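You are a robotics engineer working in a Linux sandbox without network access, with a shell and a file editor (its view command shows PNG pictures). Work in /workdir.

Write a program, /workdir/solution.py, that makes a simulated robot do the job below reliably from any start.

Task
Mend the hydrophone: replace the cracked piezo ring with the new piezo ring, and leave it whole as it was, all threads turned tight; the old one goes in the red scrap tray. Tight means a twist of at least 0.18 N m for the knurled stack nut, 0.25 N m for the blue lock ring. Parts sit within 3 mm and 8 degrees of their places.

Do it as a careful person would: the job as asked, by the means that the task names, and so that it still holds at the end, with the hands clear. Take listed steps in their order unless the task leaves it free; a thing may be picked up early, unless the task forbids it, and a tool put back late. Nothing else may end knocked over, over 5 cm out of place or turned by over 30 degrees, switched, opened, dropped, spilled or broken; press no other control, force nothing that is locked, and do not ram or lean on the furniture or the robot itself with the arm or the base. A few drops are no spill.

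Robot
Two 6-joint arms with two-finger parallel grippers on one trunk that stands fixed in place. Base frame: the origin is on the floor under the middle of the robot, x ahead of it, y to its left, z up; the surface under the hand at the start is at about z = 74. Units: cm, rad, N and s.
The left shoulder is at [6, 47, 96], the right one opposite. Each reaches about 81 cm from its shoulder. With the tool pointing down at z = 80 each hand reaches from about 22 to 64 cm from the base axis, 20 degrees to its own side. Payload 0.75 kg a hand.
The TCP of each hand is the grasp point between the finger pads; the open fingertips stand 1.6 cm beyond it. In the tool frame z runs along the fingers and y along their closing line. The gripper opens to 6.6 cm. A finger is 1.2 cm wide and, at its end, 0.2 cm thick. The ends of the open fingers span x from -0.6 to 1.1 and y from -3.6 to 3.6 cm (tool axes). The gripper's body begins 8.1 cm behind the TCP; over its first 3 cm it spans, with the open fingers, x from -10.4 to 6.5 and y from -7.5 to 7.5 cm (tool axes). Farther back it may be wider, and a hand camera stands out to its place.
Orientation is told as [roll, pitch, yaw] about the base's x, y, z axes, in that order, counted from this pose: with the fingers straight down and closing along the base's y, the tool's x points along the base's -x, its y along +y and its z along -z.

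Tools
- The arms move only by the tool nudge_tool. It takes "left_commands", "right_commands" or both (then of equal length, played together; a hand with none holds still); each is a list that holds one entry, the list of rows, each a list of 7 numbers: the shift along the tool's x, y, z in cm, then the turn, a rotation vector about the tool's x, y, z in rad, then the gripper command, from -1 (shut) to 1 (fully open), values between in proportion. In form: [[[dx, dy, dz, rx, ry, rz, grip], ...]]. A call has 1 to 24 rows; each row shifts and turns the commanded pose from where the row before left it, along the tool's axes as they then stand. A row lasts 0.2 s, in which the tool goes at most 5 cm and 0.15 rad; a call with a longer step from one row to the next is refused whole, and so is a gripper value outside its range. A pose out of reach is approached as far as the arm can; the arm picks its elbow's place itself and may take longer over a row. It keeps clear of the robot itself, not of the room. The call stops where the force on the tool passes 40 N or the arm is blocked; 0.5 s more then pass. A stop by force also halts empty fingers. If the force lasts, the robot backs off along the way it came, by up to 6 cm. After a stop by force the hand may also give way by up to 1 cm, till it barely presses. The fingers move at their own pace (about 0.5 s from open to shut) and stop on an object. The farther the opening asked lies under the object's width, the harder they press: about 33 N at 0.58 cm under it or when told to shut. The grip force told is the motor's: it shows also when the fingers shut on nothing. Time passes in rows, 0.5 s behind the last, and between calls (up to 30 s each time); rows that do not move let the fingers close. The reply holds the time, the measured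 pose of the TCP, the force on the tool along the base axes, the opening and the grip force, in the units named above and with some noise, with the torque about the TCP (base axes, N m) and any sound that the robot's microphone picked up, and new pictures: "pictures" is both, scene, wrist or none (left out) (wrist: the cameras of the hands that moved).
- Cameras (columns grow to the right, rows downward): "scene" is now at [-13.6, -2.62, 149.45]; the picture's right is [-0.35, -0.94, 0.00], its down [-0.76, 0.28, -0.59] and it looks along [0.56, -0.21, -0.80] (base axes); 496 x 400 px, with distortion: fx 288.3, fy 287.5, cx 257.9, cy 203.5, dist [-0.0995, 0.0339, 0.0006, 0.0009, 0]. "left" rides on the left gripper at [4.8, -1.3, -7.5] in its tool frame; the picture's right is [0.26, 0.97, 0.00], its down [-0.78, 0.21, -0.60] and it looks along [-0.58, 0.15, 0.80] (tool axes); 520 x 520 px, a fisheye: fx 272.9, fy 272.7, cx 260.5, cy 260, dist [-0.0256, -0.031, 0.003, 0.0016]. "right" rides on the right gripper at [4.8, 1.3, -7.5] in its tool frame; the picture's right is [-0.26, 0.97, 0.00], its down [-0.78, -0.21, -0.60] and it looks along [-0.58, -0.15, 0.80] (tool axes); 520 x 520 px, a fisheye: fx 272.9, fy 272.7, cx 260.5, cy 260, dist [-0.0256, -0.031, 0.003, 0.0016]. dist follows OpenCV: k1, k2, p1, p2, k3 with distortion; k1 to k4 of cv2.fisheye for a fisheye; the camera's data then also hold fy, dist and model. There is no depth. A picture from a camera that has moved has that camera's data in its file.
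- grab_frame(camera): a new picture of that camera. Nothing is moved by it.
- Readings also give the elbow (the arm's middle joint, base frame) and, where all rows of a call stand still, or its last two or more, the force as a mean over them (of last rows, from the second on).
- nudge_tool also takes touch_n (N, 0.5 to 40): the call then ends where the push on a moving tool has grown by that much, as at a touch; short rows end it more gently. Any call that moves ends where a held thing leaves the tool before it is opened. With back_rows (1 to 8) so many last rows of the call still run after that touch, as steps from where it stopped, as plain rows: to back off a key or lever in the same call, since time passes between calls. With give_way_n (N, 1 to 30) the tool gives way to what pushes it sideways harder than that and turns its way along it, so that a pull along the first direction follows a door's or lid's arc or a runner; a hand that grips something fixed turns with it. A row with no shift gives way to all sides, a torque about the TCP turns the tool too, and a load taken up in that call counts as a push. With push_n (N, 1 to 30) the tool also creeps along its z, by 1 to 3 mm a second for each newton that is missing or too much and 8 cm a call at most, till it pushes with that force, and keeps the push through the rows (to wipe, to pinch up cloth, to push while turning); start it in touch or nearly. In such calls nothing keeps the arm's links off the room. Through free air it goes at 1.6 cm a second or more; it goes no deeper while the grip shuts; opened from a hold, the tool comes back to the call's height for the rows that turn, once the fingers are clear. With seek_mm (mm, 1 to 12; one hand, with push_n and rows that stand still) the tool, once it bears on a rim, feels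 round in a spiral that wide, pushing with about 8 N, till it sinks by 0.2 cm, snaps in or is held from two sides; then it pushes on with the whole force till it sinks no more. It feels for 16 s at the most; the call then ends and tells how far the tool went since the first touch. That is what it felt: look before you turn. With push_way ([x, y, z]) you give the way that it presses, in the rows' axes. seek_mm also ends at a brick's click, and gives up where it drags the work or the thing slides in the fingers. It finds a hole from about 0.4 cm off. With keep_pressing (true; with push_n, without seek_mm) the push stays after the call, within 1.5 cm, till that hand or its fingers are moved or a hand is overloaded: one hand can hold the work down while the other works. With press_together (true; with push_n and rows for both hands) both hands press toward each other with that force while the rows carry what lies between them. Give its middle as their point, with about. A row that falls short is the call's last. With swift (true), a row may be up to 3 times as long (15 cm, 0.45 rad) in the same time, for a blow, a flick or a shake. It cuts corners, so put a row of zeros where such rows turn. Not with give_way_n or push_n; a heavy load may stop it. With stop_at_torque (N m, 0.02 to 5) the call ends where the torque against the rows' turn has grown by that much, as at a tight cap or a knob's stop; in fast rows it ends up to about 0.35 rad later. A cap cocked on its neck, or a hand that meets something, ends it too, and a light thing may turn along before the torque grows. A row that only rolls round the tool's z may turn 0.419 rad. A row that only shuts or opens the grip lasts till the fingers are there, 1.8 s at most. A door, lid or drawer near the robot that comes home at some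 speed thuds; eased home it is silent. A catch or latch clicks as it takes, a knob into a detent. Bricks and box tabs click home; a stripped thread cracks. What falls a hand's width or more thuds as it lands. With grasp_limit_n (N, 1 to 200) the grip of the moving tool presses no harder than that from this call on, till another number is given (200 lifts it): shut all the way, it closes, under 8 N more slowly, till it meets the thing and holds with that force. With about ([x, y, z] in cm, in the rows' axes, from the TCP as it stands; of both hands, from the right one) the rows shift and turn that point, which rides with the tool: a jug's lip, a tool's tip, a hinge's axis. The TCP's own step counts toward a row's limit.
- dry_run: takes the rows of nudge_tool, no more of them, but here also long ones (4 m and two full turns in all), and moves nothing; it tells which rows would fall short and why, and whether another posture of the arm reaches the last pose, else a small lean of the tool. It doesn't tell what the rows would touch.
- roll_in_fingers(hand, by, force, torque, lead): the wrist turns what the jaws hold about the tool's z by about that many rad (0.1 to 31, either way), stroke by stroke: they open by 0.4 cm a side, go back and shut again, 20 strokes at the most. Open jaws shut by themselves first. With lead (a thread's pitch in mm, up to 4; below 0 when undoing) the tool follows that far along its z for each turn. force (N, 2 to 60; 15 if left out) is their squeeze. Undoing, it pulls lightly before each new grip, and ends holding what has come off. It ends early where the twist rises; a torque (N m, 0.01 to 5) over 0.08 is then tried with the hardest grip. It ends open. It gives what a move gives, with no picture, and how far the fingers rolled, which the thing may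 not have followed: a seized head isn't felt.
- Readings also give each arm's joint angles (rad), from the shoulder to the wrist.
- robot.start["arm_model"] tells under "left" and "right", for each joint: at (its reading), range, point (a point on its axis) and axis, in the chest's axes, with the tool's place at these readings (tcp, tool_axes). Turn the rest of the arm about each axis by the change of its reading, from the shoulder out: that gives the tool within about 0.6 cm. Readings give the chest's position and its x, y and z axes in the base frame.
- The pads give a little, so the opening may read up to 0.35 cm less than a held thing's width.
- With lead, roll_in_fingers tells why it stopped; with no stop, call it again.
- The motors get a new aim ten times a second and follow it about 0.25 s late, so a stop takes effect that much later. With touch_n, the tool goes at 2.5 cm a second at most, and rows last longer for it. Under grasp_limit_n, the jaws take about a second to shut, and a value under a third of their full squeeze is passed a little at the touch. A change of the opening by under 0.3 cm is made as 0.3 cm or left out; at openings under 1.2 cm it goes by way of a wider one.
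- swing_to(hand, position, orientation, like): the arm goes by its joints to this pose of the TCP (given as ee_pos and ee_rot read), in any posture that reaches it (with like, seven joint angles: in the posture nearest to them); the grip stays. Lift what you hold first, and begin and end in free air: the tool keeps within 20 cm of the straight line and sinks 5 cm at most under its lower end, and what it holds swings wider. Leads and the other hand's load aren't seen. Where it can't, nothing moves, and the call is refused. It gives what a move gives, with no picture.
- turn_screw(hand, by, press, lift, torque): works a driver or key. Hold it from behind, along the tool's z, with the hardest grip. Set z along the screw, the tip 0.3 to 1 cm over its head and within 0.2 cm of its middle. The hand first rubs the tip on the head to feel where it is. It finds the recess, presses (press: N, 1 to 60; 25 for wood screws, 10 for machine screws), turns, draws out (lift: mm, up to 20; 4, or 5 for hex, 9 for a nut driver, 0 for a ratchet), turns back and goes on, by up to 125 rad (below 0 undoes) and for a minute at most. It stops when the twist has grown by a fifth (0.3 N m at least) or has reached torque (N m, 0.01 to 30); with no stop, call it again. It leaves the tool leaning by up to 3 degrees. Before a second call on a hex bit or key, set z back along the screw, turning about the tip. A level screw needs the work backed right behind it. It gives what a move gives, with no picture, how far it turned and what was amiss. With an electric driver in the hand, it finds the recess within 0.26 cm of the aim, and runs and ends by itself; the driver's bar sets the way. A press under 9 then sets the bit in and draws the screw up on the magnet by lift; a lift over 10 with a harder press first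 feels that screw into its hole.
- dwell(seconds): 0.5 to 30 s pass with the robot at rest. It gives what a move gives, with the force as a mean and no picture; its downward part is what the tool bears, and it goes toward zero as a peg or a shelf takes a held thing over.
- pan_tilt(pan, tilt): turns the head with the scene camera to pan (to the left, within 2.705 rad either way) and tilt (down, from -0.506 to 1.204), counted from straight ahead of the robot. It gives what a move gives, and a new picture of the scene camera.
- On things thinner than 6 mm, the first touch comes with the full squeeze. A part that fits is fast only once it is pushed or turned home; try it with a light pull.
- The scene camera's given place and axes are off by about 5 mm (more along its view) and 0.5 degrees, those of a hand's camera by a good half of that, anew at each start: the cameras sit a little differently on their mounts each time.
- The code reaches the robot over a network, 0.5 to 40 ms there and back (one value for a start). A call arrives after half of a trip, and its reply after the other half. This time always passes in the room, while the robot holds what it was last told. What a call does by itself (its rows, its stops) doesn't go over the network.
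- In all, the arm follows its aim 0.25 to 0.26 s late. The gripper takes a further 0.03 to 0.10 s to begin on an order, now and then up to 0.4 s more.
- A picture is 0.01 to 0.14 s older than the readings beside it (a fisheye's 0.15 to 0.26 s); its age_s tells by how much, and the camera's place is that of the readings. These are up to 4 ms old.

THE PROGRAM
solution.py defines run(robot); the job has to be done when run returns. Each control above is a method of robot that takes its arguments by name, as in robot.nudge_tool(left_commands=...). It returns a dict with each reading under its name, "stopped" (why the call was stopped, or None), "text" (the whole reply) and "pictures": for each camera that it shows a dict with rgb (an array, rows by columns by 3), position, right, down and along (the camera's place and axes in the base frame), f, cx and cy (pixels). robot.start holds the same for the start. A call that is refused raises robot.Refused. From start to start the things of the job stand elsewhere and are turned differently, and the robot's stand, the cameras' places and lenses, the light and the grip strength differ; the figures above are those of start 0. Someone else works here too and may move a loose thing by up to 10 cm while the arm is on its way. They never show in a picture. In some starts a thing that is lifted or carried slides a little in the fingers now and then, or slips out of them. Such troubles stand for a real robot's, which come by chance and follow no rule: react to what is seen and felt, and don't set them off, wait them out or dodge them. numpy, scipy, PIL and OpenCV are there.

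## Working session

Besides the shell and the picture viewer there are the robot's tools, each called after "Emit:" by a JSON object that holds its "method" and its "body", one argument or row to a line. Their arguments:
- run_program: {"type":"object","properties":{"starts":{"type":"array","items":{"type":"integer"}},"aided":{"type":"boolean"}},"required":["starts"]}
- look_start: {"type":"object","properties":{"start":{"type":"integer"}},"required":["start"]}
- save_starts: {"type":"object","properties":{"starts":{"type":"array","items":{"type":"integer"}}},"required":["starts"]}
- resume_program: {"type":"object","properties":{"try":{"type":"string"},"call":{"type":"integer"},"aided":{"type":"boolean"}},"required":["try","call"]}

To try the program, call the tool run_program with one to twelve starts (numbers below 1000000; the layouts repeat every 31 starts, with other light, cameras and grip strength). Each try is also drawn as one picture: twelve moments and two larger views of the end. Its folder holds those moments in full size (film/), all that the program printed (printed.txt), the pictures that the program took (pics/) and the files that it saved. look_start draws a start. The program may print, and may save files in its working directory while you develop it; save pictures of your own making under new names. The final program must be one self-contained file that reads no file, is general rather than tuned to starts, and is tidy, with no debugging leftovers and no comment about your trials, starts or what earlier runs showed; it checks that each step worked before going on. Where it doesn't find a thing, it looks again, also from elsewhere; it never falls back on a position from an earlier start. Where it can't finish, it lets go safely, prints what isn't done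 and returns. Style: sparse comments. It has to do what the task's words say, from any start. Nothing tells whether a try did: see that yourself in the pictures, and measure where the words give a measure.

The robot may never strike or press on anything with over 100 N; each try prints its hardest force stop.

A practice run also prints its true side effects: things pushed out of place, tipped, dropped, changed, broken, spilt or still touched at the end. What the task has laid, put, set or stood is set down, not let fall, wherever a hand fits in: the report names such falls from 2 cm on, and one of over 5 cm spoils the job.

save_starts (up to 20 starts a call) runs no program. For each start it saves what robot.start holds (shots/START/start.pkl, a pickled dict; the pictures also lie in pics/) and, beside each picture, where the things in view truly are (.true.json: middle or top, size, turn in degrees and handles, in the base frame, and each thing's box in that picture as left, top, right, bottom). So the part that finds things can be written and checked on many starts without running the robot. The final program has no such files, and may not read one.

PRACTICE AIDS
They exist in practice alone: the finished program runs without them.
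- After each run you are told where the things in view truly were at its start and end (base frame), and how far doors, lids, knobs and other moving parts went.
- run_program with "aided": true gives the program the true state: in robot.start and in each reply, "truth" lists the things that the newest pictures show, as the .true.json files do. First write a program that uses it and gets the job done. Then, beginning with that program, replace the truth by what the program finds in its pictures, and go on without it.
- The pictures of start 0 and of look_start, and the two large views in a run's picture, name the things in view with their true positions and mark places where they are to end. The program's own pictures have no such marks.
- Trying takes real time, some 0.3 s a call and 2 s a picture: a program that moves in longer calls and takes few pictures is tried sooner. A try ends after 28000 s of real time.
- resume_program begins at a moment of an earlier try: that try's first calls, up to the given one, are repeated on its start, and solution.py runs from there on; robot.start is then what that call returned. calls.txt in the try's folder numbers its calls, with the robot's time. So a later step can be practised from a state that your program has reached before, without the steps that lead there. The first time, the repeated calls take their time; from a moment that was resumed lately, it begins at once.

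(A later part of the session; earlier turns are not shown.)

View /tmp/a.png

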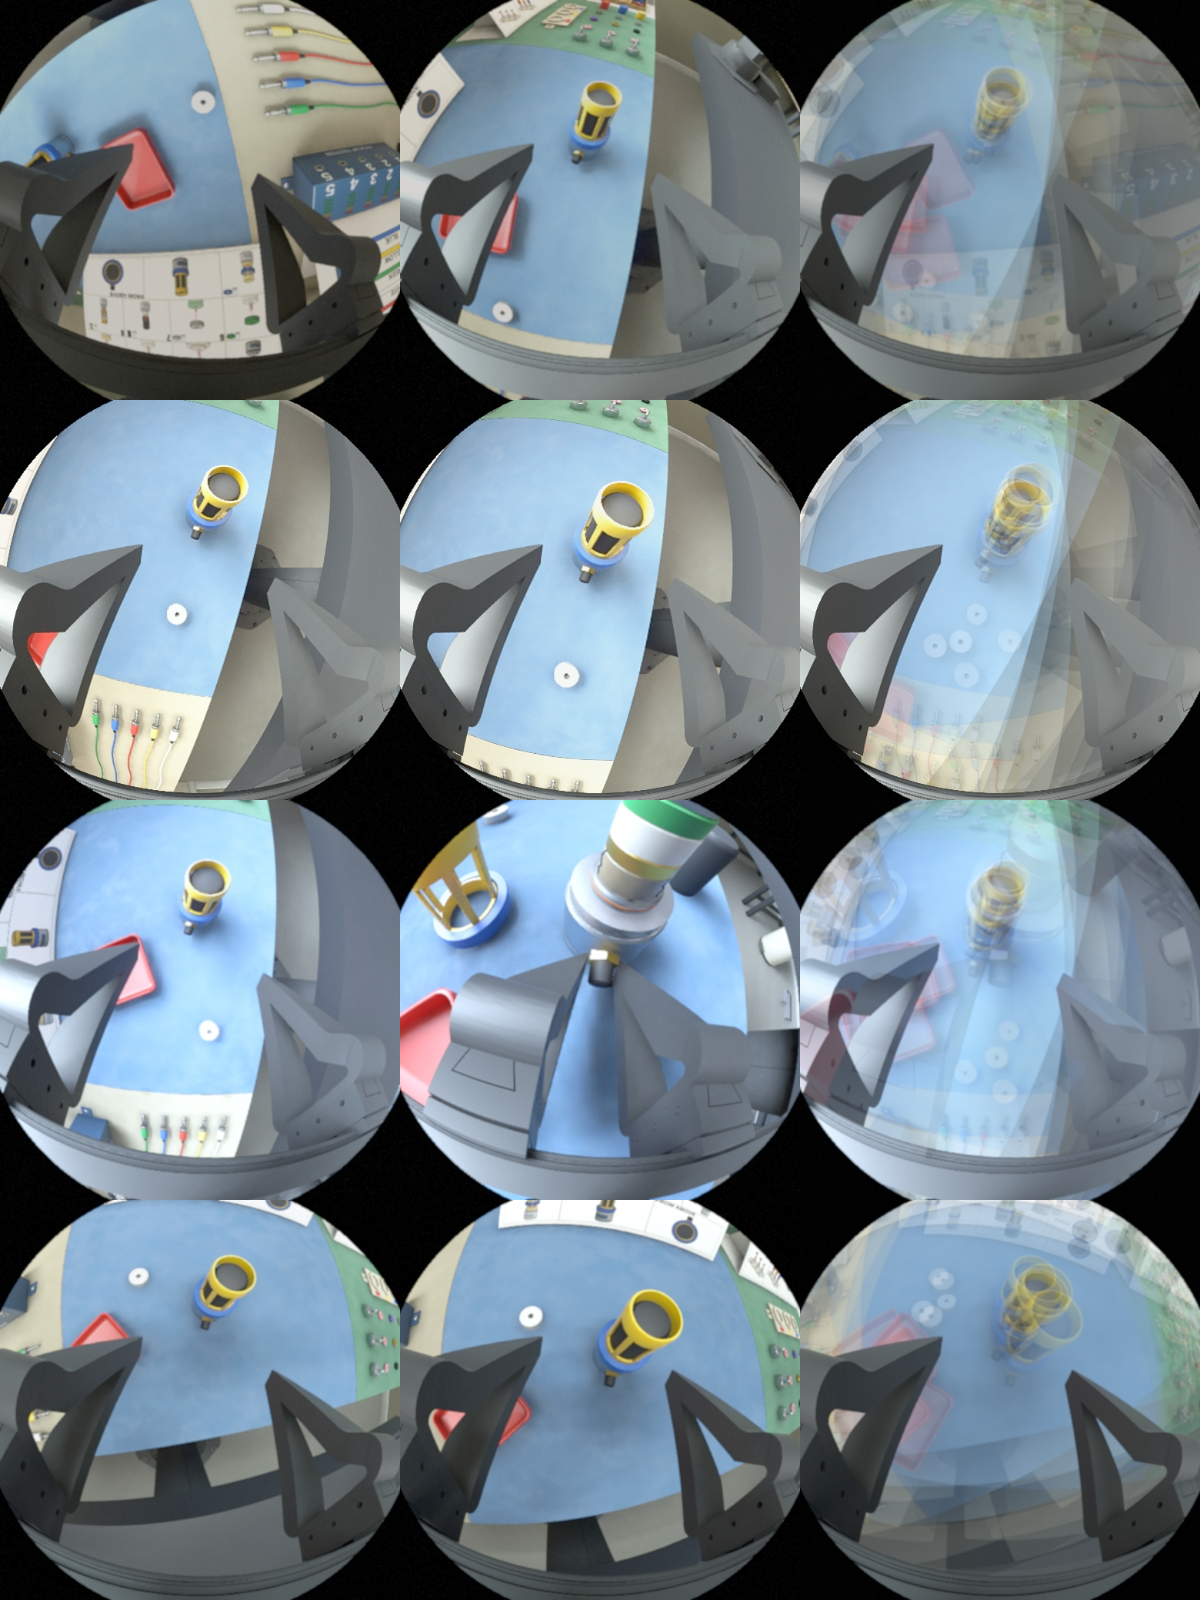

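```bash
cd /workdir; grep -v "fit #\|strays\|settle" runs/039_start18/dbg.txt | awk '/TWIST|grip #79/{f=1} f' | grep -n "" | sed -n '1,12p' | cut -c1-210; echo ...; grep -v "fit #\|strays\|settle" runs/039_start18/dbg.txt | tail -52 | head -34 | cut -c1-210; cat dev/k2.py; cd dev; python k2.py 2>&1 | tail -30
```

```text
1:   grip #79 l [42.42 -9.33 75.81] yaw 88 F [-0.4, 0.6, 0.6] T [0.05, 0.01, -0.03] w 1.15
2:== setup done #80 t=149 real 259 calls 224 body [42.2, -12.1, 79.5] y-14 t0
3:   !! #85 stopped in row 9 (left hand): the held thing left the tool None
4:PRINT Trying again: the right hand was stopped at [ 43.  -13.3  78.6]: stopped in row 9 (left hand): the held thing left the tool; the commanded pose is now the measured one.
5:     shift #92 to [42.43 -6.01 79.22] off [-0.1   0.07  0.08] F [7.0, -7.8, -4.2] None  y-5 t0
6:   gland 90 body [42.6, -12.6, 79.5] y-5 t0
7:   grip #102 l [42.68 -9.9  75.74] yaw 90 F [0.4, -0.3, 0.5] T [0.01, -0.05, 0.01] w 1.19
8:     turn #108 u 0.00 yaw 2.11 False [ 43.32 -13.34  78.59] Tz -0.1 Fz -3.7 5.54 ring [42.8, -13.4, 78.9] y64 t0 [42.8, -12.6, 79.5] y-5 t0
9:     turn #109 u 0.17 yaw 2.11 False [ 43.29 -13.34  78.63] Tz -0.14 Fz -4.5 5.61 ring [42.8, -13.4, 79.0] y122 t0 [42.8, -12.7, 79.5] y-5 t0
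10:     turn #110 u 0.33 yaw 2.11 False [ 43.27 -13.35  78.65] Tz -0.11 Fz -3.8 5.56 ring [42.8, -13.4, 79.0] y-179 t0 [42.8, -12.7, 79.5] y-4 t0
11:     turn #111 u 0.50 yaw 2.11 False [ 43.22 -13.33  78.67] Tz -0.14 Fz -4.1 5.58 ring [42.7, -13.4, 79.0] y-120 t0 [42.8, -12.7, 79.5] y-4 t0
12:     turn #112 u 0.66 yaw 2.11 False [ 43.27 -13.4   78.7 ] Tz -0.16 Fz -4.3 5.59 ring [42.7, -13.4, 79.1] y-62 t0 [42.8, -12.7, 79.5] y-4 t0
...
     turn #363 u -1.10 yaw 2.58 False [ 42.67 -12.95  84.49] Tz 0.07 Fz -1.2 2.38 nut [42.0, -12.9, 84.6] y78 t1 [42.4, -12.3, 79.5] y-38 t1
   TWIST stack nut False u -1.12 idle 0.12
   GRIP FAILED #365 r [ 43.62 -13.53  84.73] yaw -174 F [5.8, 6.2, -2.1] T [0.0, -0.01, -0.08] w 0.0
PRINT Trying again: the stack nut could not be gripped to turn it.
     shift #372 to [43.99 -5.79 79.5 ] off [0.74 0.6  0.2 ] F [6.5, -7.0, -4.3] None y-43 t0
   gland 50 body [41.7, -13.0, 79.5] y-43 t0
PRINT Trying again: the left hand cannot reach [45.8 -8.2 89. ].
   gland 50 body [41.7, -13.0, 79.5] y-43 t0
PRINT Trying again: the left hand cannot reach [45.9 -8.2 89. ].
   gland 50 body [41.7, -13.0, 79.5] y-43 t0
PRINT Trying again: the left hand cannot reach [45.9 -8.2 89. ].
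   gland 50 body [41.7, -13.0, 79.5] y-43 t0
PRINT Trying again: the left hand cannot reach [45.9 -8.2 89. ].
   gland 50 body [41.7, -13.0, 79.5] y-43 t0
Traceback (most recent call last):
  File "solution.py", line 1955, in steps
    f(job); checkpoint(job, name)
    ~^^^^^
  File "solution.py", line 1981, in <lambda>
    def on(i): return lambda j: i >= j.parts.index(j.cracked) and j.attempt(j.put_on, j.new if j.parts[i] is j.cracked else j.parts[i])
                                                                  ~~~~~~~~~^^^^^^^^^^^^^^^^^^^^^^^^^^^^^^^^^^^^^^^^^^^^^^^^^^^^^^^^^^^^
  File "solution.py", line 1824, in attempt
    raise last
  File "solution.py", line 1821, in attempt
    return step(*arguments)
  File "solution.py", line 1724, in put_on
    self.hold()
    ~~~~~~~~~^^
  File "solution.py", line 1311, in hold
    self.pinch()
    ~~~~~~~~~~^^
  File "solution.py", line 1319, in pinch
    self.go(arm, p - 4.5 * R[:, 2], R)
    ~~~~~~~^^^^^^^^^^^^^^^^^^^^^^^^^^^
from lib import *
for run in sys.argv[1:]:
    L=load(run); out=[]; last=None
    side='left' if 'plan right' in open(f'/workdir/runs/{run}/dbg.txt').read() else 'right'
    for i,(n,k,r) in enumerate(L):
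        w=r.get(side+'_grip_width')
        if w is not None and (last is None or abs(w-last)>.07): out.append('%d:%.2f'%(i,w)); last=w
    print(run,side,*out)
```

```bash
cd /workdir/dev; python k2.py $(ls ../runs | grep "^03[789]") | cut -c1-260; grep "turn #\|TWIST\|!!" ../runs/039_start18/dbg.txt | tail -42 | cut -c1-190
```

```text
037_start15 right 0:6.60 65:3.30 70:1.52 83:1.44 84:1.36 85:1.12 459:3.32 491:5.02
037_start3 left 0:6.61 83:3.29 86:1.51 93:1.40 94:1.15 472:1.22 480:3.31 521:5.00
037_start6 left 0:6.61 24:5.60 28:6.61 136:3.29 141:1.13 211:1.04 217:0.92 234:0.85 294:3.33 295:1.06 306:3.26 307:0.92 318:3.29 319:0.92 330:3.29 331:0.94
038_start0 left 0:6.60 91:3.30 95:1.14 467:3.26 470:6.57
038_start10 left 0:6.60 80:3.30 87:1.15 449:3.25 452:6.55
038_start11 right 0:6.60 69:3.30 73:1.16 454:3.26 462:4.96 468:6.56
038_start12 left 0:6.60 77:3.29 81:1.15 451:3.25 454:6.57
038_start13 left 0:6.59 72:3.29 76:1.15 445:3.26 477:4.96
038_start2 left 0:6.59 112:5.58 116:6.58 135:5.62 139:6.59 155:4.40 165:2.66 168:4.35 182:5.86 184:6.56 186:5.58 206:6.56 211:4.19 218:5.79 224:3.58 231:5.28 239:3.78 242:2.45 243:2.38 245:3.79 246:2.38 248:3.79 249:2.42 251:3.81 252:2.42 254:3.81 255:2.43 257
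038_start4 left 0:6.59 23:5.60 26:6.59 87:3.30 90:1.15 479:3.26 508:6.56 516:5.54 519:6.59
038_start5 left 0:6.60
038_start6 left 0:6.61 24:5.60 28:6.61 102:3.29 106:1.15 208:3.35 210:1.15 525:3.26 528:6.55 530:4.36 537:4.28 540:4.36 551:2.72 557:4.39 559:6.61 579:5.62 583:6.61
038_start7 left 0:6.60 23:5.57 27:6.58 99:3.28 105:1.54 112:1.15 425:3.35 429:1.15 524:3.35 559:6.60 583:5.60 587:6.60
038_start8 left 0:6.59
038_start9 left 0:6.59 75:3.31 79:1.15 466:3.28 469:6.55 484:4.36 492:2.70 497:4.43 499:6.59
039_start1 left 0:6.60 77:3.30 80:1.55 88:1.15 276:3.35 280:5.05 286:3.35 295:1.15 298:3.25 302:4.95 308:3.25 311:1.55 314:3.35 318:5.05 325:3.35 329:1.15 332:3.25 336:4.95 342:3.25 346:1.15 349:3.25
039_start11 right 0:6.60 71:3.30 76:1.52 78:1.16 464:3.26 508:4.96
039_start14 left 0:6.60 67:3.30 70:0.00 72:3.30 81:0.00 83:3.30 96:0.00 98:3.30 107:0.00 109:3.30 112:5.00 129:6.60 173:3.30 176:1.10 177:0.00 181:3.30 196:6.60 240:3.30 244:0.00 246:3.30 255:0.00 257:3.30 266:0.00 268:3.30 288:0.00 290:3.30 293:5.00 310:6.60 
039_start16 left 0:6.60 79:3.29 83:0.00 85:3.29 94:0.00 96:3.29 105:0.00 107:3.29 116:0.00 118:3.29 121:4.99 138:6.60 182:3.29 186:0.00 188:3.29 197:0.00 199:3.29 208:0.00 210:3.29 219:0.00 221:3.29 224:4.99 241:6.60 273:3.29 276:0.00 278:3.29 287:0.00 289:3.2
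039_start17 left 0:6.59 89:3.29 92:1.55 461:1.15 462:3.26 503:4.96
039_start18 left 0:6.60 73:3.30 79:1.15 85:0.00 91:3.30 102:1.19 337:0.00 371:3.30 378:4.99 385:3.30 386:4.99 393:3.30 394:4.99 401:3.30 402:4.99
     turn #121 u 2.16 yaw 2.11 False [ 43.26 -13.35  78.94] Tz -0.16 Fz -3.3 5.52 ring [42.8, -13.5, 79.4] y111 t1 [42.8, -12.7, 79.5] y-3 t1
     turn #122 u 2.32 yaw 2.11 False [ 43.22 -13.34  79.02] Tz -0.14 Fz -0.8 5.59 ring [42.8, -13.5, 79.4] y170 t1 [42.8, -12.7, 79.5] y-3 t0
     turn #123 u 2.49 yaw 2.12 False [ 43.18 -13.31  79.07] Tz -0.1 Fz -3.9 5.58 ring [42.7, -13.5, 79.4] y-132 t1 [42.8, -12.7, 79.5] y-3 t1
     turn #124 u 2.66 yaw 2.11 False [ 43.19 -13.3   78.98] Tz -0.1 Fz -3.6 5.52 ring [42.7, -13.5, 79.5] y-72 t1 [42.8, -12.7, 79.5] y-3 t1
     turn #125 u 2.82 yaw 2.11 False [ 43.18 -13.31  79.11] Tz -0.13 Fz -1.4 5.61 ring [42.7, -13.5, 79.5] y-13 t1 [42.8, -12.8, 79.5] y-3 t1
     turn #126 u 2.99 yaw 2.11 False [ 43.14 -13.33  79.12] Tz -0.1 Fz -2.1 5.54 ring [42.7, -13.5, 79.5] y45 t0 [42.7, -12.8, 79.5] y-4 t0
     turn #127 u 3.15 yaw 2.11 False [ 43.11 -13.25  79.11] Tz -0.09 Fz -2.8 5.55 ring [42.7, -13.5, 79.5] y105 t1 [42.7, -12.8, 79.5] y-4 t0
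   !! #143 None pop
     turn #162 u 0.00 yaw 3.23 False [ 43.24 -13.46  84.48] Tz -0.07 Fz 0.9 2.46 nut [42.7, -13.5, 84.6] y-77 t0 [42.7, -12.8, 79.5] y-3 t0
     turn #165 u 0.79 yaw 3.23 False [ 43.26 -13.41  84.56] Tz -0.09 Fz 0.1 2.48 nut [42.7, -13.5, 84.7] y-150 t1 [42.7, -12.8, 79.5] y-3 t1
     turn #168 u 1.58 yaw 3.22 False [ 43.3  -13.39  84.57] Tz -0.14 Fz -0.8 2.48 nut [42.7, -13.4, 84.8] y136 t1 [42.7, -12.8, 79.5] y-3 t1
     turn #171 u 2.38 yaw 3.22 False [ 43.32 -13.37  84.82] Tz -0.07 Fz 0.4 2.48 nut [42.8, -13.4, 84.9] y62 t1 [42.8, -12.8, 79.5] y-2 t1
     turn #174 u 3.17 yaw 3.22 False [ 43.36 -13.45  84.82] Tz -0.09 Fz 0.7 2.48 nut [42.7, -13.5, 85.0] y-13 t1 [42.8, -12.8, 79.5] y-2 t1
     turn #177 u 3.96 yaw 3.22 False [ 43.29 -13.43  84.89] Tz -0.07 Fz -1.7 2.48 nut [42.7, -13.5, 85.0] y-88 t1 [42.7, -12.8, 79.5] y-2 t1
     turn #180 u 4.75 yaw 3.22 False [ 43.35 -13.44  85.04] Tz -0.07 Fz -0.1 2.46 nut [42.7, -13.5, 85.1] y-164 t1 [42.8, -12.8, 79.5] y-2 t1
     turn #183 u 5.54 yaw 3.22 False [ 43.36 -13.54  85.05] Tz -0.03 Fz -0.6 2.43 nut [42.7, -13.6, 85.2] y119 t2 [42.8, -12.9, 79.5] y-2 t0
     turn #319 u 6.00 yaw -1.78 False [ 43.23 -13.6   84.98] Tz 0.11 Fz -0.1 2.38 nut [42.7, -13.6, 85.1] y-173 t0 [42.8, -12.8, 79.5] y-3 t0
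     turn #325 u 5.20 yaw -1.77 False [ 43.22 -13.26  84.93] Tz 0.13 Fz -0.3 2.37 nut [42.7, -13.6, 85.0] y-100 t0 [42.7, -12.9, 79.5] y-3 t0
     turn #328 u 4.41 yaw -1.78 False [ 43.24 -13.39  84.76] Tz 0.04 Fz 0.1 2.38 nut [42.7, -13.6, 84.9] y-28 t0 [42.8, -12.8, 79.5] y-4 t0
     turn #331 u 3.61 yaw -1.78 False [ 43.25 -13.31  84.59] Tz 0.1 Fz -0.3 2.38 nut [42.7, -13.6, 84.8] y44 t0 [42.8, -12.8, 79.5] y-4 t0
     turn #334 u 2.81 yaw -1.78 False [ 43.29 -13.44  84.53] Tz 0.1 Fz 0.0 2.38 nut [42.8, -13.5, 84.7] y116 t0 [42.8, -12.8, 79.5] y-4 t0
   !! #337 stopped in row 13 (left hand): the held thing left the tool None
     turn #337 u 2.01 yaw -0.69 True [ 43.28 -13.55  84.42] Tz -0.02 Fz 0.8 2.38 nut [42.8, -13.6, 84.7] y-110 t0 [42.9, -12.9, 79.5] y-8 t0
     turn #338 u 1.39 yaw -0.71 False [ 43.29 -13.56  84.41] Tz 0.14 Fz -4.1 2.38 nut [42.8, -13.6, 84.7] y-111 t0 [42.9, -12.9, 79.5] y-8 t0
     turn #339 u 1.39 yaw -0.74 False [ 43.27 -13.55  84.41] Tz 0.11 Fz 0.4 2.38 nut [42.8, -13.6, 84.7] y-113 t0 [42.9, -12.9, 79.5] y-8 t0
     turn #340 u 1.39 yaw -0.76 False [ 43.28 -13.54  84.41] Tz 0.13 Fz 2.0 2.38 nut [42.8, -13.6, 84.7] y-114 t0 [42.9, -12.9, 79.5] y-8 t0
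     turn #341 u 1.39 yaw -0.79 False [ 43.26 -13.54  84.41] Tz 0.08 Fz -5.4 2.38 nut [42.8, -13.6, 84.7] y-116 t0 [42.9, -12.9, 79.5] y-8 t0
     turn #342 u 1.39 yaw -0.82 False [ 43.25 -13.51  84.41] Tz 0.07 Fz 3.7 2.38 nut [42.8, -13.6, 84.7] y-118 t0 [42.9, -12.9, 79.5] y-9 t0
     turn #343 u 1.39 yaw -0.86 False [ 43.24 -13.5   84.41] Tz 0.08 Fz 0.7 2.38 nut [42.8, -13.6, 84.7] y-119 t0 [42.9, -12.9, 79.5] y-9 t0
   TWIST stack nut False u 1.36 idle 0.10
     turn #346 u 1.36 yaw -1.76 False [ 43.36 -13.35  84.58] Tz 0.08 Fz 0.3 2.48 nut [42.8, -13.6, 84.6] y-46 t0 [43.0, -12.8, 79.5] y-12 t0
     turn #350 u 0.57 yaw -1.76 False [ 43.28 -13.56  84.58] Tz 0.13 Fz -0.3 2.48 nut [42.8, -13.7, 84.5] y29 t0 [43.5, -13.9, 79.5] y-100 t0
     turn #354 u -0.23 yaw -1.76 False [ 43.19 -13.43  84.49] Tz 0.15 Fz 0.0 2.38 nut [42.7, -13.7, 84.5] y117 t0 [42.7, -13.0, 79.5] y0 t0
   !! #357 stopped in row 5 (right hand): the torque grew by the amount asked None
     turn #357 u -1.02 yaw 2.76 True [ 42.78 -12.87  84.48] Tz -0.09 Fz -0.1 2.38 nut [42.0, -12.8, 84.6] y88 t0 [42.4, -12.2, 79.5] y-28 t0
     turn #358 u -1.10 yaw 2.73 False [ 42.72 -12.78  84.49] Tz 0.05 Fz 0.5 2.38 nut [42.0, -12.8, 84.6] y87 t0 [42.3, -12.1, 79.5] y-30 t0
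     turn #359 u -1.10 yaw 2.70 False [ 42.68 -12.76  84.49] Tz 0.1 Fz -0.7 2.38 nut [41.9, -12.7, 84.6] y85 t0 [42.3, -12.1, 79.5] y-32 t0
     turn #360 u -1.10 yaw 2.68 False [ 42.67 -12.76  84.48] Tz 0.08 Fz -0.1 2.38 nut [41.9, -12.7, 84.6] y84 t1 [42.3, -12.1, 79.5] y-33 t0
     turn #361 u -1.10 yaw 2.64 False [ 42.78 -12.89  84.5 ] Tz 0.06 Fz 0.0 2.38 nut [42.1, -12.8, 84.6] y81 t0 [42.5, -12.3, 79.5] y-35 t0
     turn #362 u -1.10 yaw 2.61 False [ 42.75 -12.9   84.5 ] Tz 0.09 Fz -0.4 2.38 nut [42.0, -12.8, 84.6] y80 t0 [42.4, -12.2, 79.5] y-37 t0
     turn #363 u -1.10 yaw 2.58 False [ 42.67 -12.95  84.49] Tz 0.07 Fz -1.2 2.38 nut [42.0, -12.9, 84.6] y78 t1 [42.4, -12.3, 79.5] y-38 t1
   TWIST stack nut False u -1.12 idle 0.12Traceback (most recent call last):
  File "/workdir/dev/k2.py", line 3, in <module>
    L=load(run); out=[]; last=None
  File "/workdir/dev/lib.py", line 6, in load
    def load(run): return pickle.load(open(f'/workdir/runs/{run}/log.pkl','rb'))
                                      ~~~~^^^^^^^^^^^^^^^^^^^^^^^^^^^^^^^^^^^^^
FileNotFoundError: [Errno 2] No such file or directory: '/workdir/runs/039_start19/log.pkl'
```

```bash
cd /workdir; for s in 43 46; do grep "DROPP\|Error\|Trouble\|Trying" runs/039_start$s/dbg.txt | cut -c1-150; done; grep "LIES" runs/039_start43/dbg.txt | head -1
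```

```text
   DROPPING in row 7 of 10
PRINT DROPPED black cap [ 48.47 -23.47  74.  ] [ 43.05 -15.72  93.56] [52.3, -20.6, 75.9] 90 ring [47.9, -13.8, 74.7] y49 t0
   DROPPING in row 8 of 10
PRINT DROPPED yellow cage [ 48.25 -13.8   74.  ] [ 46.15 -12.17  95.05] [46.5, -12.3, 77.9] 0 ring [46.5, -12.4, 74.7] y21 t0
   DROPPING in row 3 of 11
PRINT DROPPED yellow cage [ 46.74 -12.37  74.  ] [ 46.14 -12.34  95.02] [46.6, -12.5, 77.9] 0 ring [46.6, -12.5, 74.7] y20 t0
   DROPPING in row 2 of 6
PRINT DROPPED yellow cage [ 46.83 -12.45  74.  ] [ 46.13 -12.46  95.18] [46.9, -11.9, 77.9] 0 ring [46.8, -11.9, 74.7] y19 t0
   DROPPING in row 3 of 10
PRINT DROPPED yellow cage [ 47.11 -11.88  74.  ] [ 46.09 -12.26  95.  ] [47.2, -12.1, 77.9] 0 ring [47.2, -12.0, 74.7] y17 t0
   DROPPING in row 2 of 6
PRINT DROPPED yellow cage [ 47.45 -12.07  74.  ] [ 45.69 -12.02  95.29] [46.5, -12.1, 77.9] 0 ring [46.4, -12.1, 74.7] y18 t0
   DROPPING in row 7 of 9
PRINT DROPPED yellow cage [ 46.72 -12.08  74.  ] [ 46.11 -12.37  94.96] [47.6, -11.5, 77.9] 0 ring [47.7, -11.4, 74.7] y3 t0
   DROPPING in row 4 of 6
PRINT DROPPED yellow cage [ 47.85 -11.45  74.  ] [ 46.13 -12.01  95.14] [46.6, -11.7, 77.9] 0 ring [46.5, -11.6, 74.7] y5 t0
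   DROPPING in row 2 of 6
PRINT DROPPED yellow cage [ 46.81 -11.66  74.  ] [ 45.87 -12.44  95.13] [46.6, -11.7, 77.9] 0 ring [46.5, -11.7, 74.7] y4 t0
   DROPPING in row 4 of 6
PRINT DROPPED yellow cage [ 46.84 -11.65  74.  ] [ 46.03 -12.4   95.06] [45.9, -12.4, 77.9] 0 ring [45.9, -12.5, 74.7] y2 t0
   DROPPING in row 7 of 9
PRINT DROPPED yellow cage [ 46.17 -12.44  74.  ] [ 46.11 -12.19  95.19] [46.0, -12.2, 77.9] 0 ring [45.9, -12.3, 74.7] y21 t0
   DROPPING in row 1 of 6
PRINT DROPPED yellow cage [ 46.3  -12.21  74.  ] [ 46.24 -12.23  95.39] [45.9, -12.4, 77.9] 0 ring [45.9, -12.4, 74.7] y21 t0
   DROPPING in row 3 of 6
PRINT DROPPED yellow cage [ 46.12 -12.37  74.  ] [ 46.03 -12.45  95.03] [45.9, -12.5, 77.9] 0 ring [45.9, -12.5, 74.7] y20 t0
   DROPPING in row 3 of 10
PRINT DROPPED yellow cage [ 46.08 -12.52  74.  ] [ 46.   -11.93  95.09] [45.8, -12.6, 77.9] 0 ring [45.8, -12.6, 74.7] y18 t0
   DROPPING in row 2 of 6
PRINT DROPPED yellow cage [ 46.08 -12.64  74.  ] [ 45.95 -12.34  95.34] [46.0, -12.7, 77.9] 0 ring [46.0, -12.6, 74.7] y20 t0
   DROPPING in row 5 of 11
PRINT DROPPED yellow cage [ 46.27 -12.65  74.  ] [ 45.93 -12.05  95.12] [46.1, -12.6, 77.9] 0 ring [46.1, -12.7, 74.7] y18 t0
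   DROPPING in row 1 of 11
PRINT DROPPED yellow cage [ 46.35 -12.6   74.  ] [ 45.9  -12.24  94.99] [46.0, -12.9, 77.9] 0 ring [46.0, -12.8, 74.7] y17 t0
   DROPPING in row 6 of 9
PRINT DROPPED yellow cage [ 46.2  -12.86  74.  ] [ 45.96 -12.14  94.92] [45.6, -12.8, 77.9] 0 ring [45.6, -12.8, 74.7] y20 t0
   DROPPING in row 4 of 6
PRINT DROPPED black cap [39.73 21.6  74.  ] [40.17 19.62 93.95] [39.8, 20.1, 77.5] 0 ring [48.3, 24.1, 74.7] y-15 t0
   DROPPING in row 7 of 9
PRINT DROPPED yellow cage [48.49 24.02 74.  ] [46.39 19.46 94.99] [48.0, 23.2, 77.9] 0 ring [48.1, 23.2, 74.7] y-34 t0
   DROPPING in row 3 of 14
PRINT DROPPED black cap [40.03 20.11 74.  ] [40.23 19.97 93.27] [40.1, 19.9, 77.5] 0 ring [48.1, 23.2, 74.7] y-34 t0
   DROPPING in row 2 of 7
PRINT DROPPED yellow cage [48.19 23.13 74.  ] [46.31 19.75 95.  ] [47.1, 22.3, 77.9] 0 ring [47.2, 22.3, 74.7] y-35 t0
   DROPPING in row 3 of 13
PRINT DROPPED black cap [40.35 19.92 74.  ] [40.43 20.09 93.63] [40.2, 19.9, 77.5] 0 ring [47.2, 22.3, 74.7] y-35 t0
   DROPPING in row 2 of 6
PRINT DROPPED yellow cage [47.28 22.25 74.  ] [46.63 19.63 94.98] [48.0, 22.1, 77.9] 0 ring [48.0, 22.1, 74.7] y-32 t0
   DROPPING in row 7 of 9
PRINT DROPPED black cap [40.43 19.88 74.  ] [40.26 20.08 93.64] [40.2, 19.7, 77.5] 0 ring [48.0, 22.1, 74.7] y-32 t0
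   DROPPING in row 4 of 6
PRINT DROPPED yellow cage [48.18 22.07 74.  ] [46.49 19.64 95.18] [46.9, 20.4, 77.9] 0 ring [46.9, 20.4, 74.7] y-30 t0
   DROPPING in row 4 of 9
PRINT DROPPED black cap [40.32 19.63 74.  ] [40.45 20.05 93.66] [40.4, 19.6, 77.5] 0 ring [46.9, 20.4, 74.7] y-30 t0
   DROPPING in row 8 of 11
PRINT DROPPED yellow cage [47.03 20.34 74.  ] [46.69 19.59 94.73] [46.4, 20.0, 77.9] 0 ring [46.4, 20.0, 74.7] y-71 t0
   DROPPING in row 7 of 9
PRINT DROPPED black cap [40.52 19.51 74.  ] [40.38 19.83 93.62] [40.6, 19.3, 77.5] 0 ring [46.4, 20.0, 74.7] y-71 t0
   DROPPING in row 2 of 11
PRINT DROPPED yellow cage [46.52 19.94 74.  ] [46.64 19.77 94.92] [46.5, 19.8, 77.9] 0 ring [46.5, 19.8, 74.7] y-70 t0
   DROPPING in row 5 of 10
PRINT DROPPED black cap [40.71 19.21 74.  ] [40.21 20.19 93.65] [40.5, 19.4, 77.5] 0 ring [46.5, 19.8, 74.7] y-70 t0
   DROPPING in row 2 of 9
PRINT DROPPED yellow cage [46.67 19.69 74.  ] [46.57 19.7  95.13] [46.3, 19.7, 77.9] 0 ring [46.4, 19.6, 74.7] y-70 t0
   DROPPING in row 4 of 10
PRINT DROPPED black cap [40.57 19.31 74.  ] [40.2  20.34 93.68] [40.5, 19.3, 77.5] 0 ring [46.4, 19.6, 74.7] y-70 t0
   DROPPING in row 2 of 6
PRINT DROPPED yellow cage [46.5  19.58 74.  ] [46.56 19.73 95.1 ] [46.4, 19.6, 77.9] 0 ring [46.4, 19.6, 74.7] y-73 t0
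   DROPPING in row 1 of 9
PRINT DROPPED black cap [40.6  19.25 74.  ] [40.28 20.3  93.76] [40.3, 19.6, 77.5] 0 ring [46.4, 19.6, 74.7] y-73 t0
   DROPPING in row 6 of 10
PRINT DROPPED yellow cage [46.53 19.53 74.  ] [46.45 19.59 94.93] [46.2, 19.5, 77.9] 0 ring [46.2, 19.5, 74.7] y-71 t0
PRINT LIES black cap {'name': 'black hydrophone cap', 'centre': [52.3, -20.6, 75.9], 'size': [3.7, 3.7, 7.0], 'yaw': -64.0, 'tilt': 90, 'foot_top_z': [73.7, 78.0]}
```

```bash
cd /workdir; grep -v "settle\|strays" runs/039_start1/dbg.txt | awk '/lost its load/{f=1} f' | head -50 | cut -c1-200; ls runs/039_start1/ck*
```

```text
PRINT Trying again: the right hand lost its load at [ 39.8 -17.7  89.1].
     fit #273 h1.4 [72.1  -3.67 72.49] tilt [ 0.5 -0.8] s 0.47
     fit #273 h1.4 [65.46 -5.71 74.89] tilt [-0.2 -0.3] s 0.41
     fit #273 h1.4 [ 23.86 -19.1   73.65] tilt [0. 0.] s 0.38
     fit #273 h1.4 [ 25.   -10.75  74.  ] tilt [0. 0.] s 0.00
     fit #273 h1.4 [ 25.   -13.25  74.  ] tilt [0. 0.] s 0.00
     fit #273 h1.4 [47.92 -7.93 73.61] tilt [-0.1  0.2] s 0.39
     fit #273 h1.4 [47.94 -6.22 73.08] tilt [-0.1 -0.4] s 0.46
     fit #273 h1.4 [46.74 -6.16 74.35] tilt [-0.1 -0.1] s 0.41
     fit #273 h1.4 [43.57 -4.15 73.33] tilt [-0.1  0.1] s 0.44
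     fit #273 h1.4 [42.28 -6.05 72.49] tilt [ 0.  -0.1] s 0.52
     fit #273 h1.4 [40.27 -9.   73.21] tilt [-0.5 -0.6] s 0.82
     fit #273 h1.4 [ 41.51 -11.35  74.  ] tilt [0. 0.] s 0.00
     fit #273 h1.4 [ 43.82 -13.03  74.  ] tilt [0. 0.] s 0.00
     fit #273 h1.4 [ 46.68 -13.03  74.  ] tilt [0. 0.] s 0.00
     fit #273 h1.4 [ 48.99 -11.35  74.  ] tilt [0. 0.] s 0.00
     shift #277 to [38.92 -6.33 78.82] off [-0.11 -0.08 -0.16] F [4.4, -8.7, -4.4] None  y66 t0
PRINT Trying again: the upper piezo ring cannot be handed over.
     fit #284 h4.8 [45.23 -8.6  73.96] tilt [-0.1 -0.5] s 0.83
   gland 156 body [44.4, -8.4, 79.5] y66 t0
   grip #295 l [41.98 -7.54 75.84] yaw 156 F [-1.6, 2.6, 1.6] T [0.2, 0.03, 0.03] w 1.15
     shift #299 to [39.03 -6.19 79.  ] off [-0.12 -0.04  0.1 ] F [3.8, -8.1, -4.3] None  y65 t0
PRINT Trying again: the upper piezo ring cannot be handed over.
     fit #306 h4.8 [45.45 -8.6  73.89] tilt [-0.1 -0. ] s 0.86
   gland 156 body [44.5, -8.4, 79.5] y65 t0
   grip #311 l [42.37 -7.57 75.68] yaw 155 F [-1.3, 3.4, 0.5] T [-0.04, 0.0, -0.11] w 1.55
     shift #315 to [39.45 -6.2  78.89] off [-0.03 -0.07  0.01] F [3.9, -9.3, -3.9] None  y63 t0
PRINT Trying again: the upper piezo ring cannot be handed over.
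     fit #323 h4.8 [45.48 -8.5  73.92] tilt [ 0.1 -0.1] s 0.84
   gland 154 body [44.6, -8.3, 79.5] y63 t0
   grip #329 l [42.23 -7.24 75.47] yaw 153 F [1.5, -6.3, 0.5] T [0.11, 0.02, 0.0] w 1.15
     shift #333 to [39.34 -5.79 78.6 ] off [-0.07  0.04  0.2 ] F [3.5, -7.9, -4.3] None  y62 t0
PRINT Trying again: the upper piezo ring cannot be handed over.
     fit #340 h4.8 [45.55 -8.4  73.96] tilt [ 0.1 -0.2] s 0.84
   gland 152 body [44.7, -8.2, 79.5] y62 t0
   grip #346 l [42.5  -7.19 75.78] yaw 152 F [-1.0, 3.1, 0.7] T [-0.02, -0.01, 0.0] w 1.15
     shift #350 to [39.65 -5.65 78.93] off [-0.01 -0.07  0.03] F [3.7, -8.3, -5.2] None  y60 t0
Traceback (most recent call last):
  File "solution.py", line 1955, in steps
    f(job); checkpoint(job, name)
    ~^^^^^
  File "solution.py", line 1981, in <lambda>
    def on(i): return lambda j: i >= j.parts.index(j.cracked) and j.attempt(j.put_on, j.new if j.parts[i] is j.cracked else j.parts[i])
                                                                  ~~~~~~~~~^^^^^^^^^^^^^^^^^^^^^^^^^^^^^^^^^^^^^^^^^^^^^^^^^^^^^^^^^^^^
  File "solution.py", line 1824, in attempt
    raise last
  File "solution.py", line 1821, in attempt
    return step(*arguments)
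  File "solution.py", line 1722, in put_on
    self.set_on(part)
runs/039_start1/ck_119.pkl
runs/039_start1/ck_131.pkl
runs/039_start1/ck_136.pkl
runs/039_start1/ck_178.pkl
runs/039_start1/ck_190.pkl
runs/039_start1/ck_202.pkl
runs/039_start1/ck_214.pkl
runs/039_start1/ck_226.pkl
runs/039_start1/ck_248.pkl
runs/039_start1/ck_263.pkl
runs/039_start1/ck_351.pkl
runs/039_start1/ck_81.pkl
```

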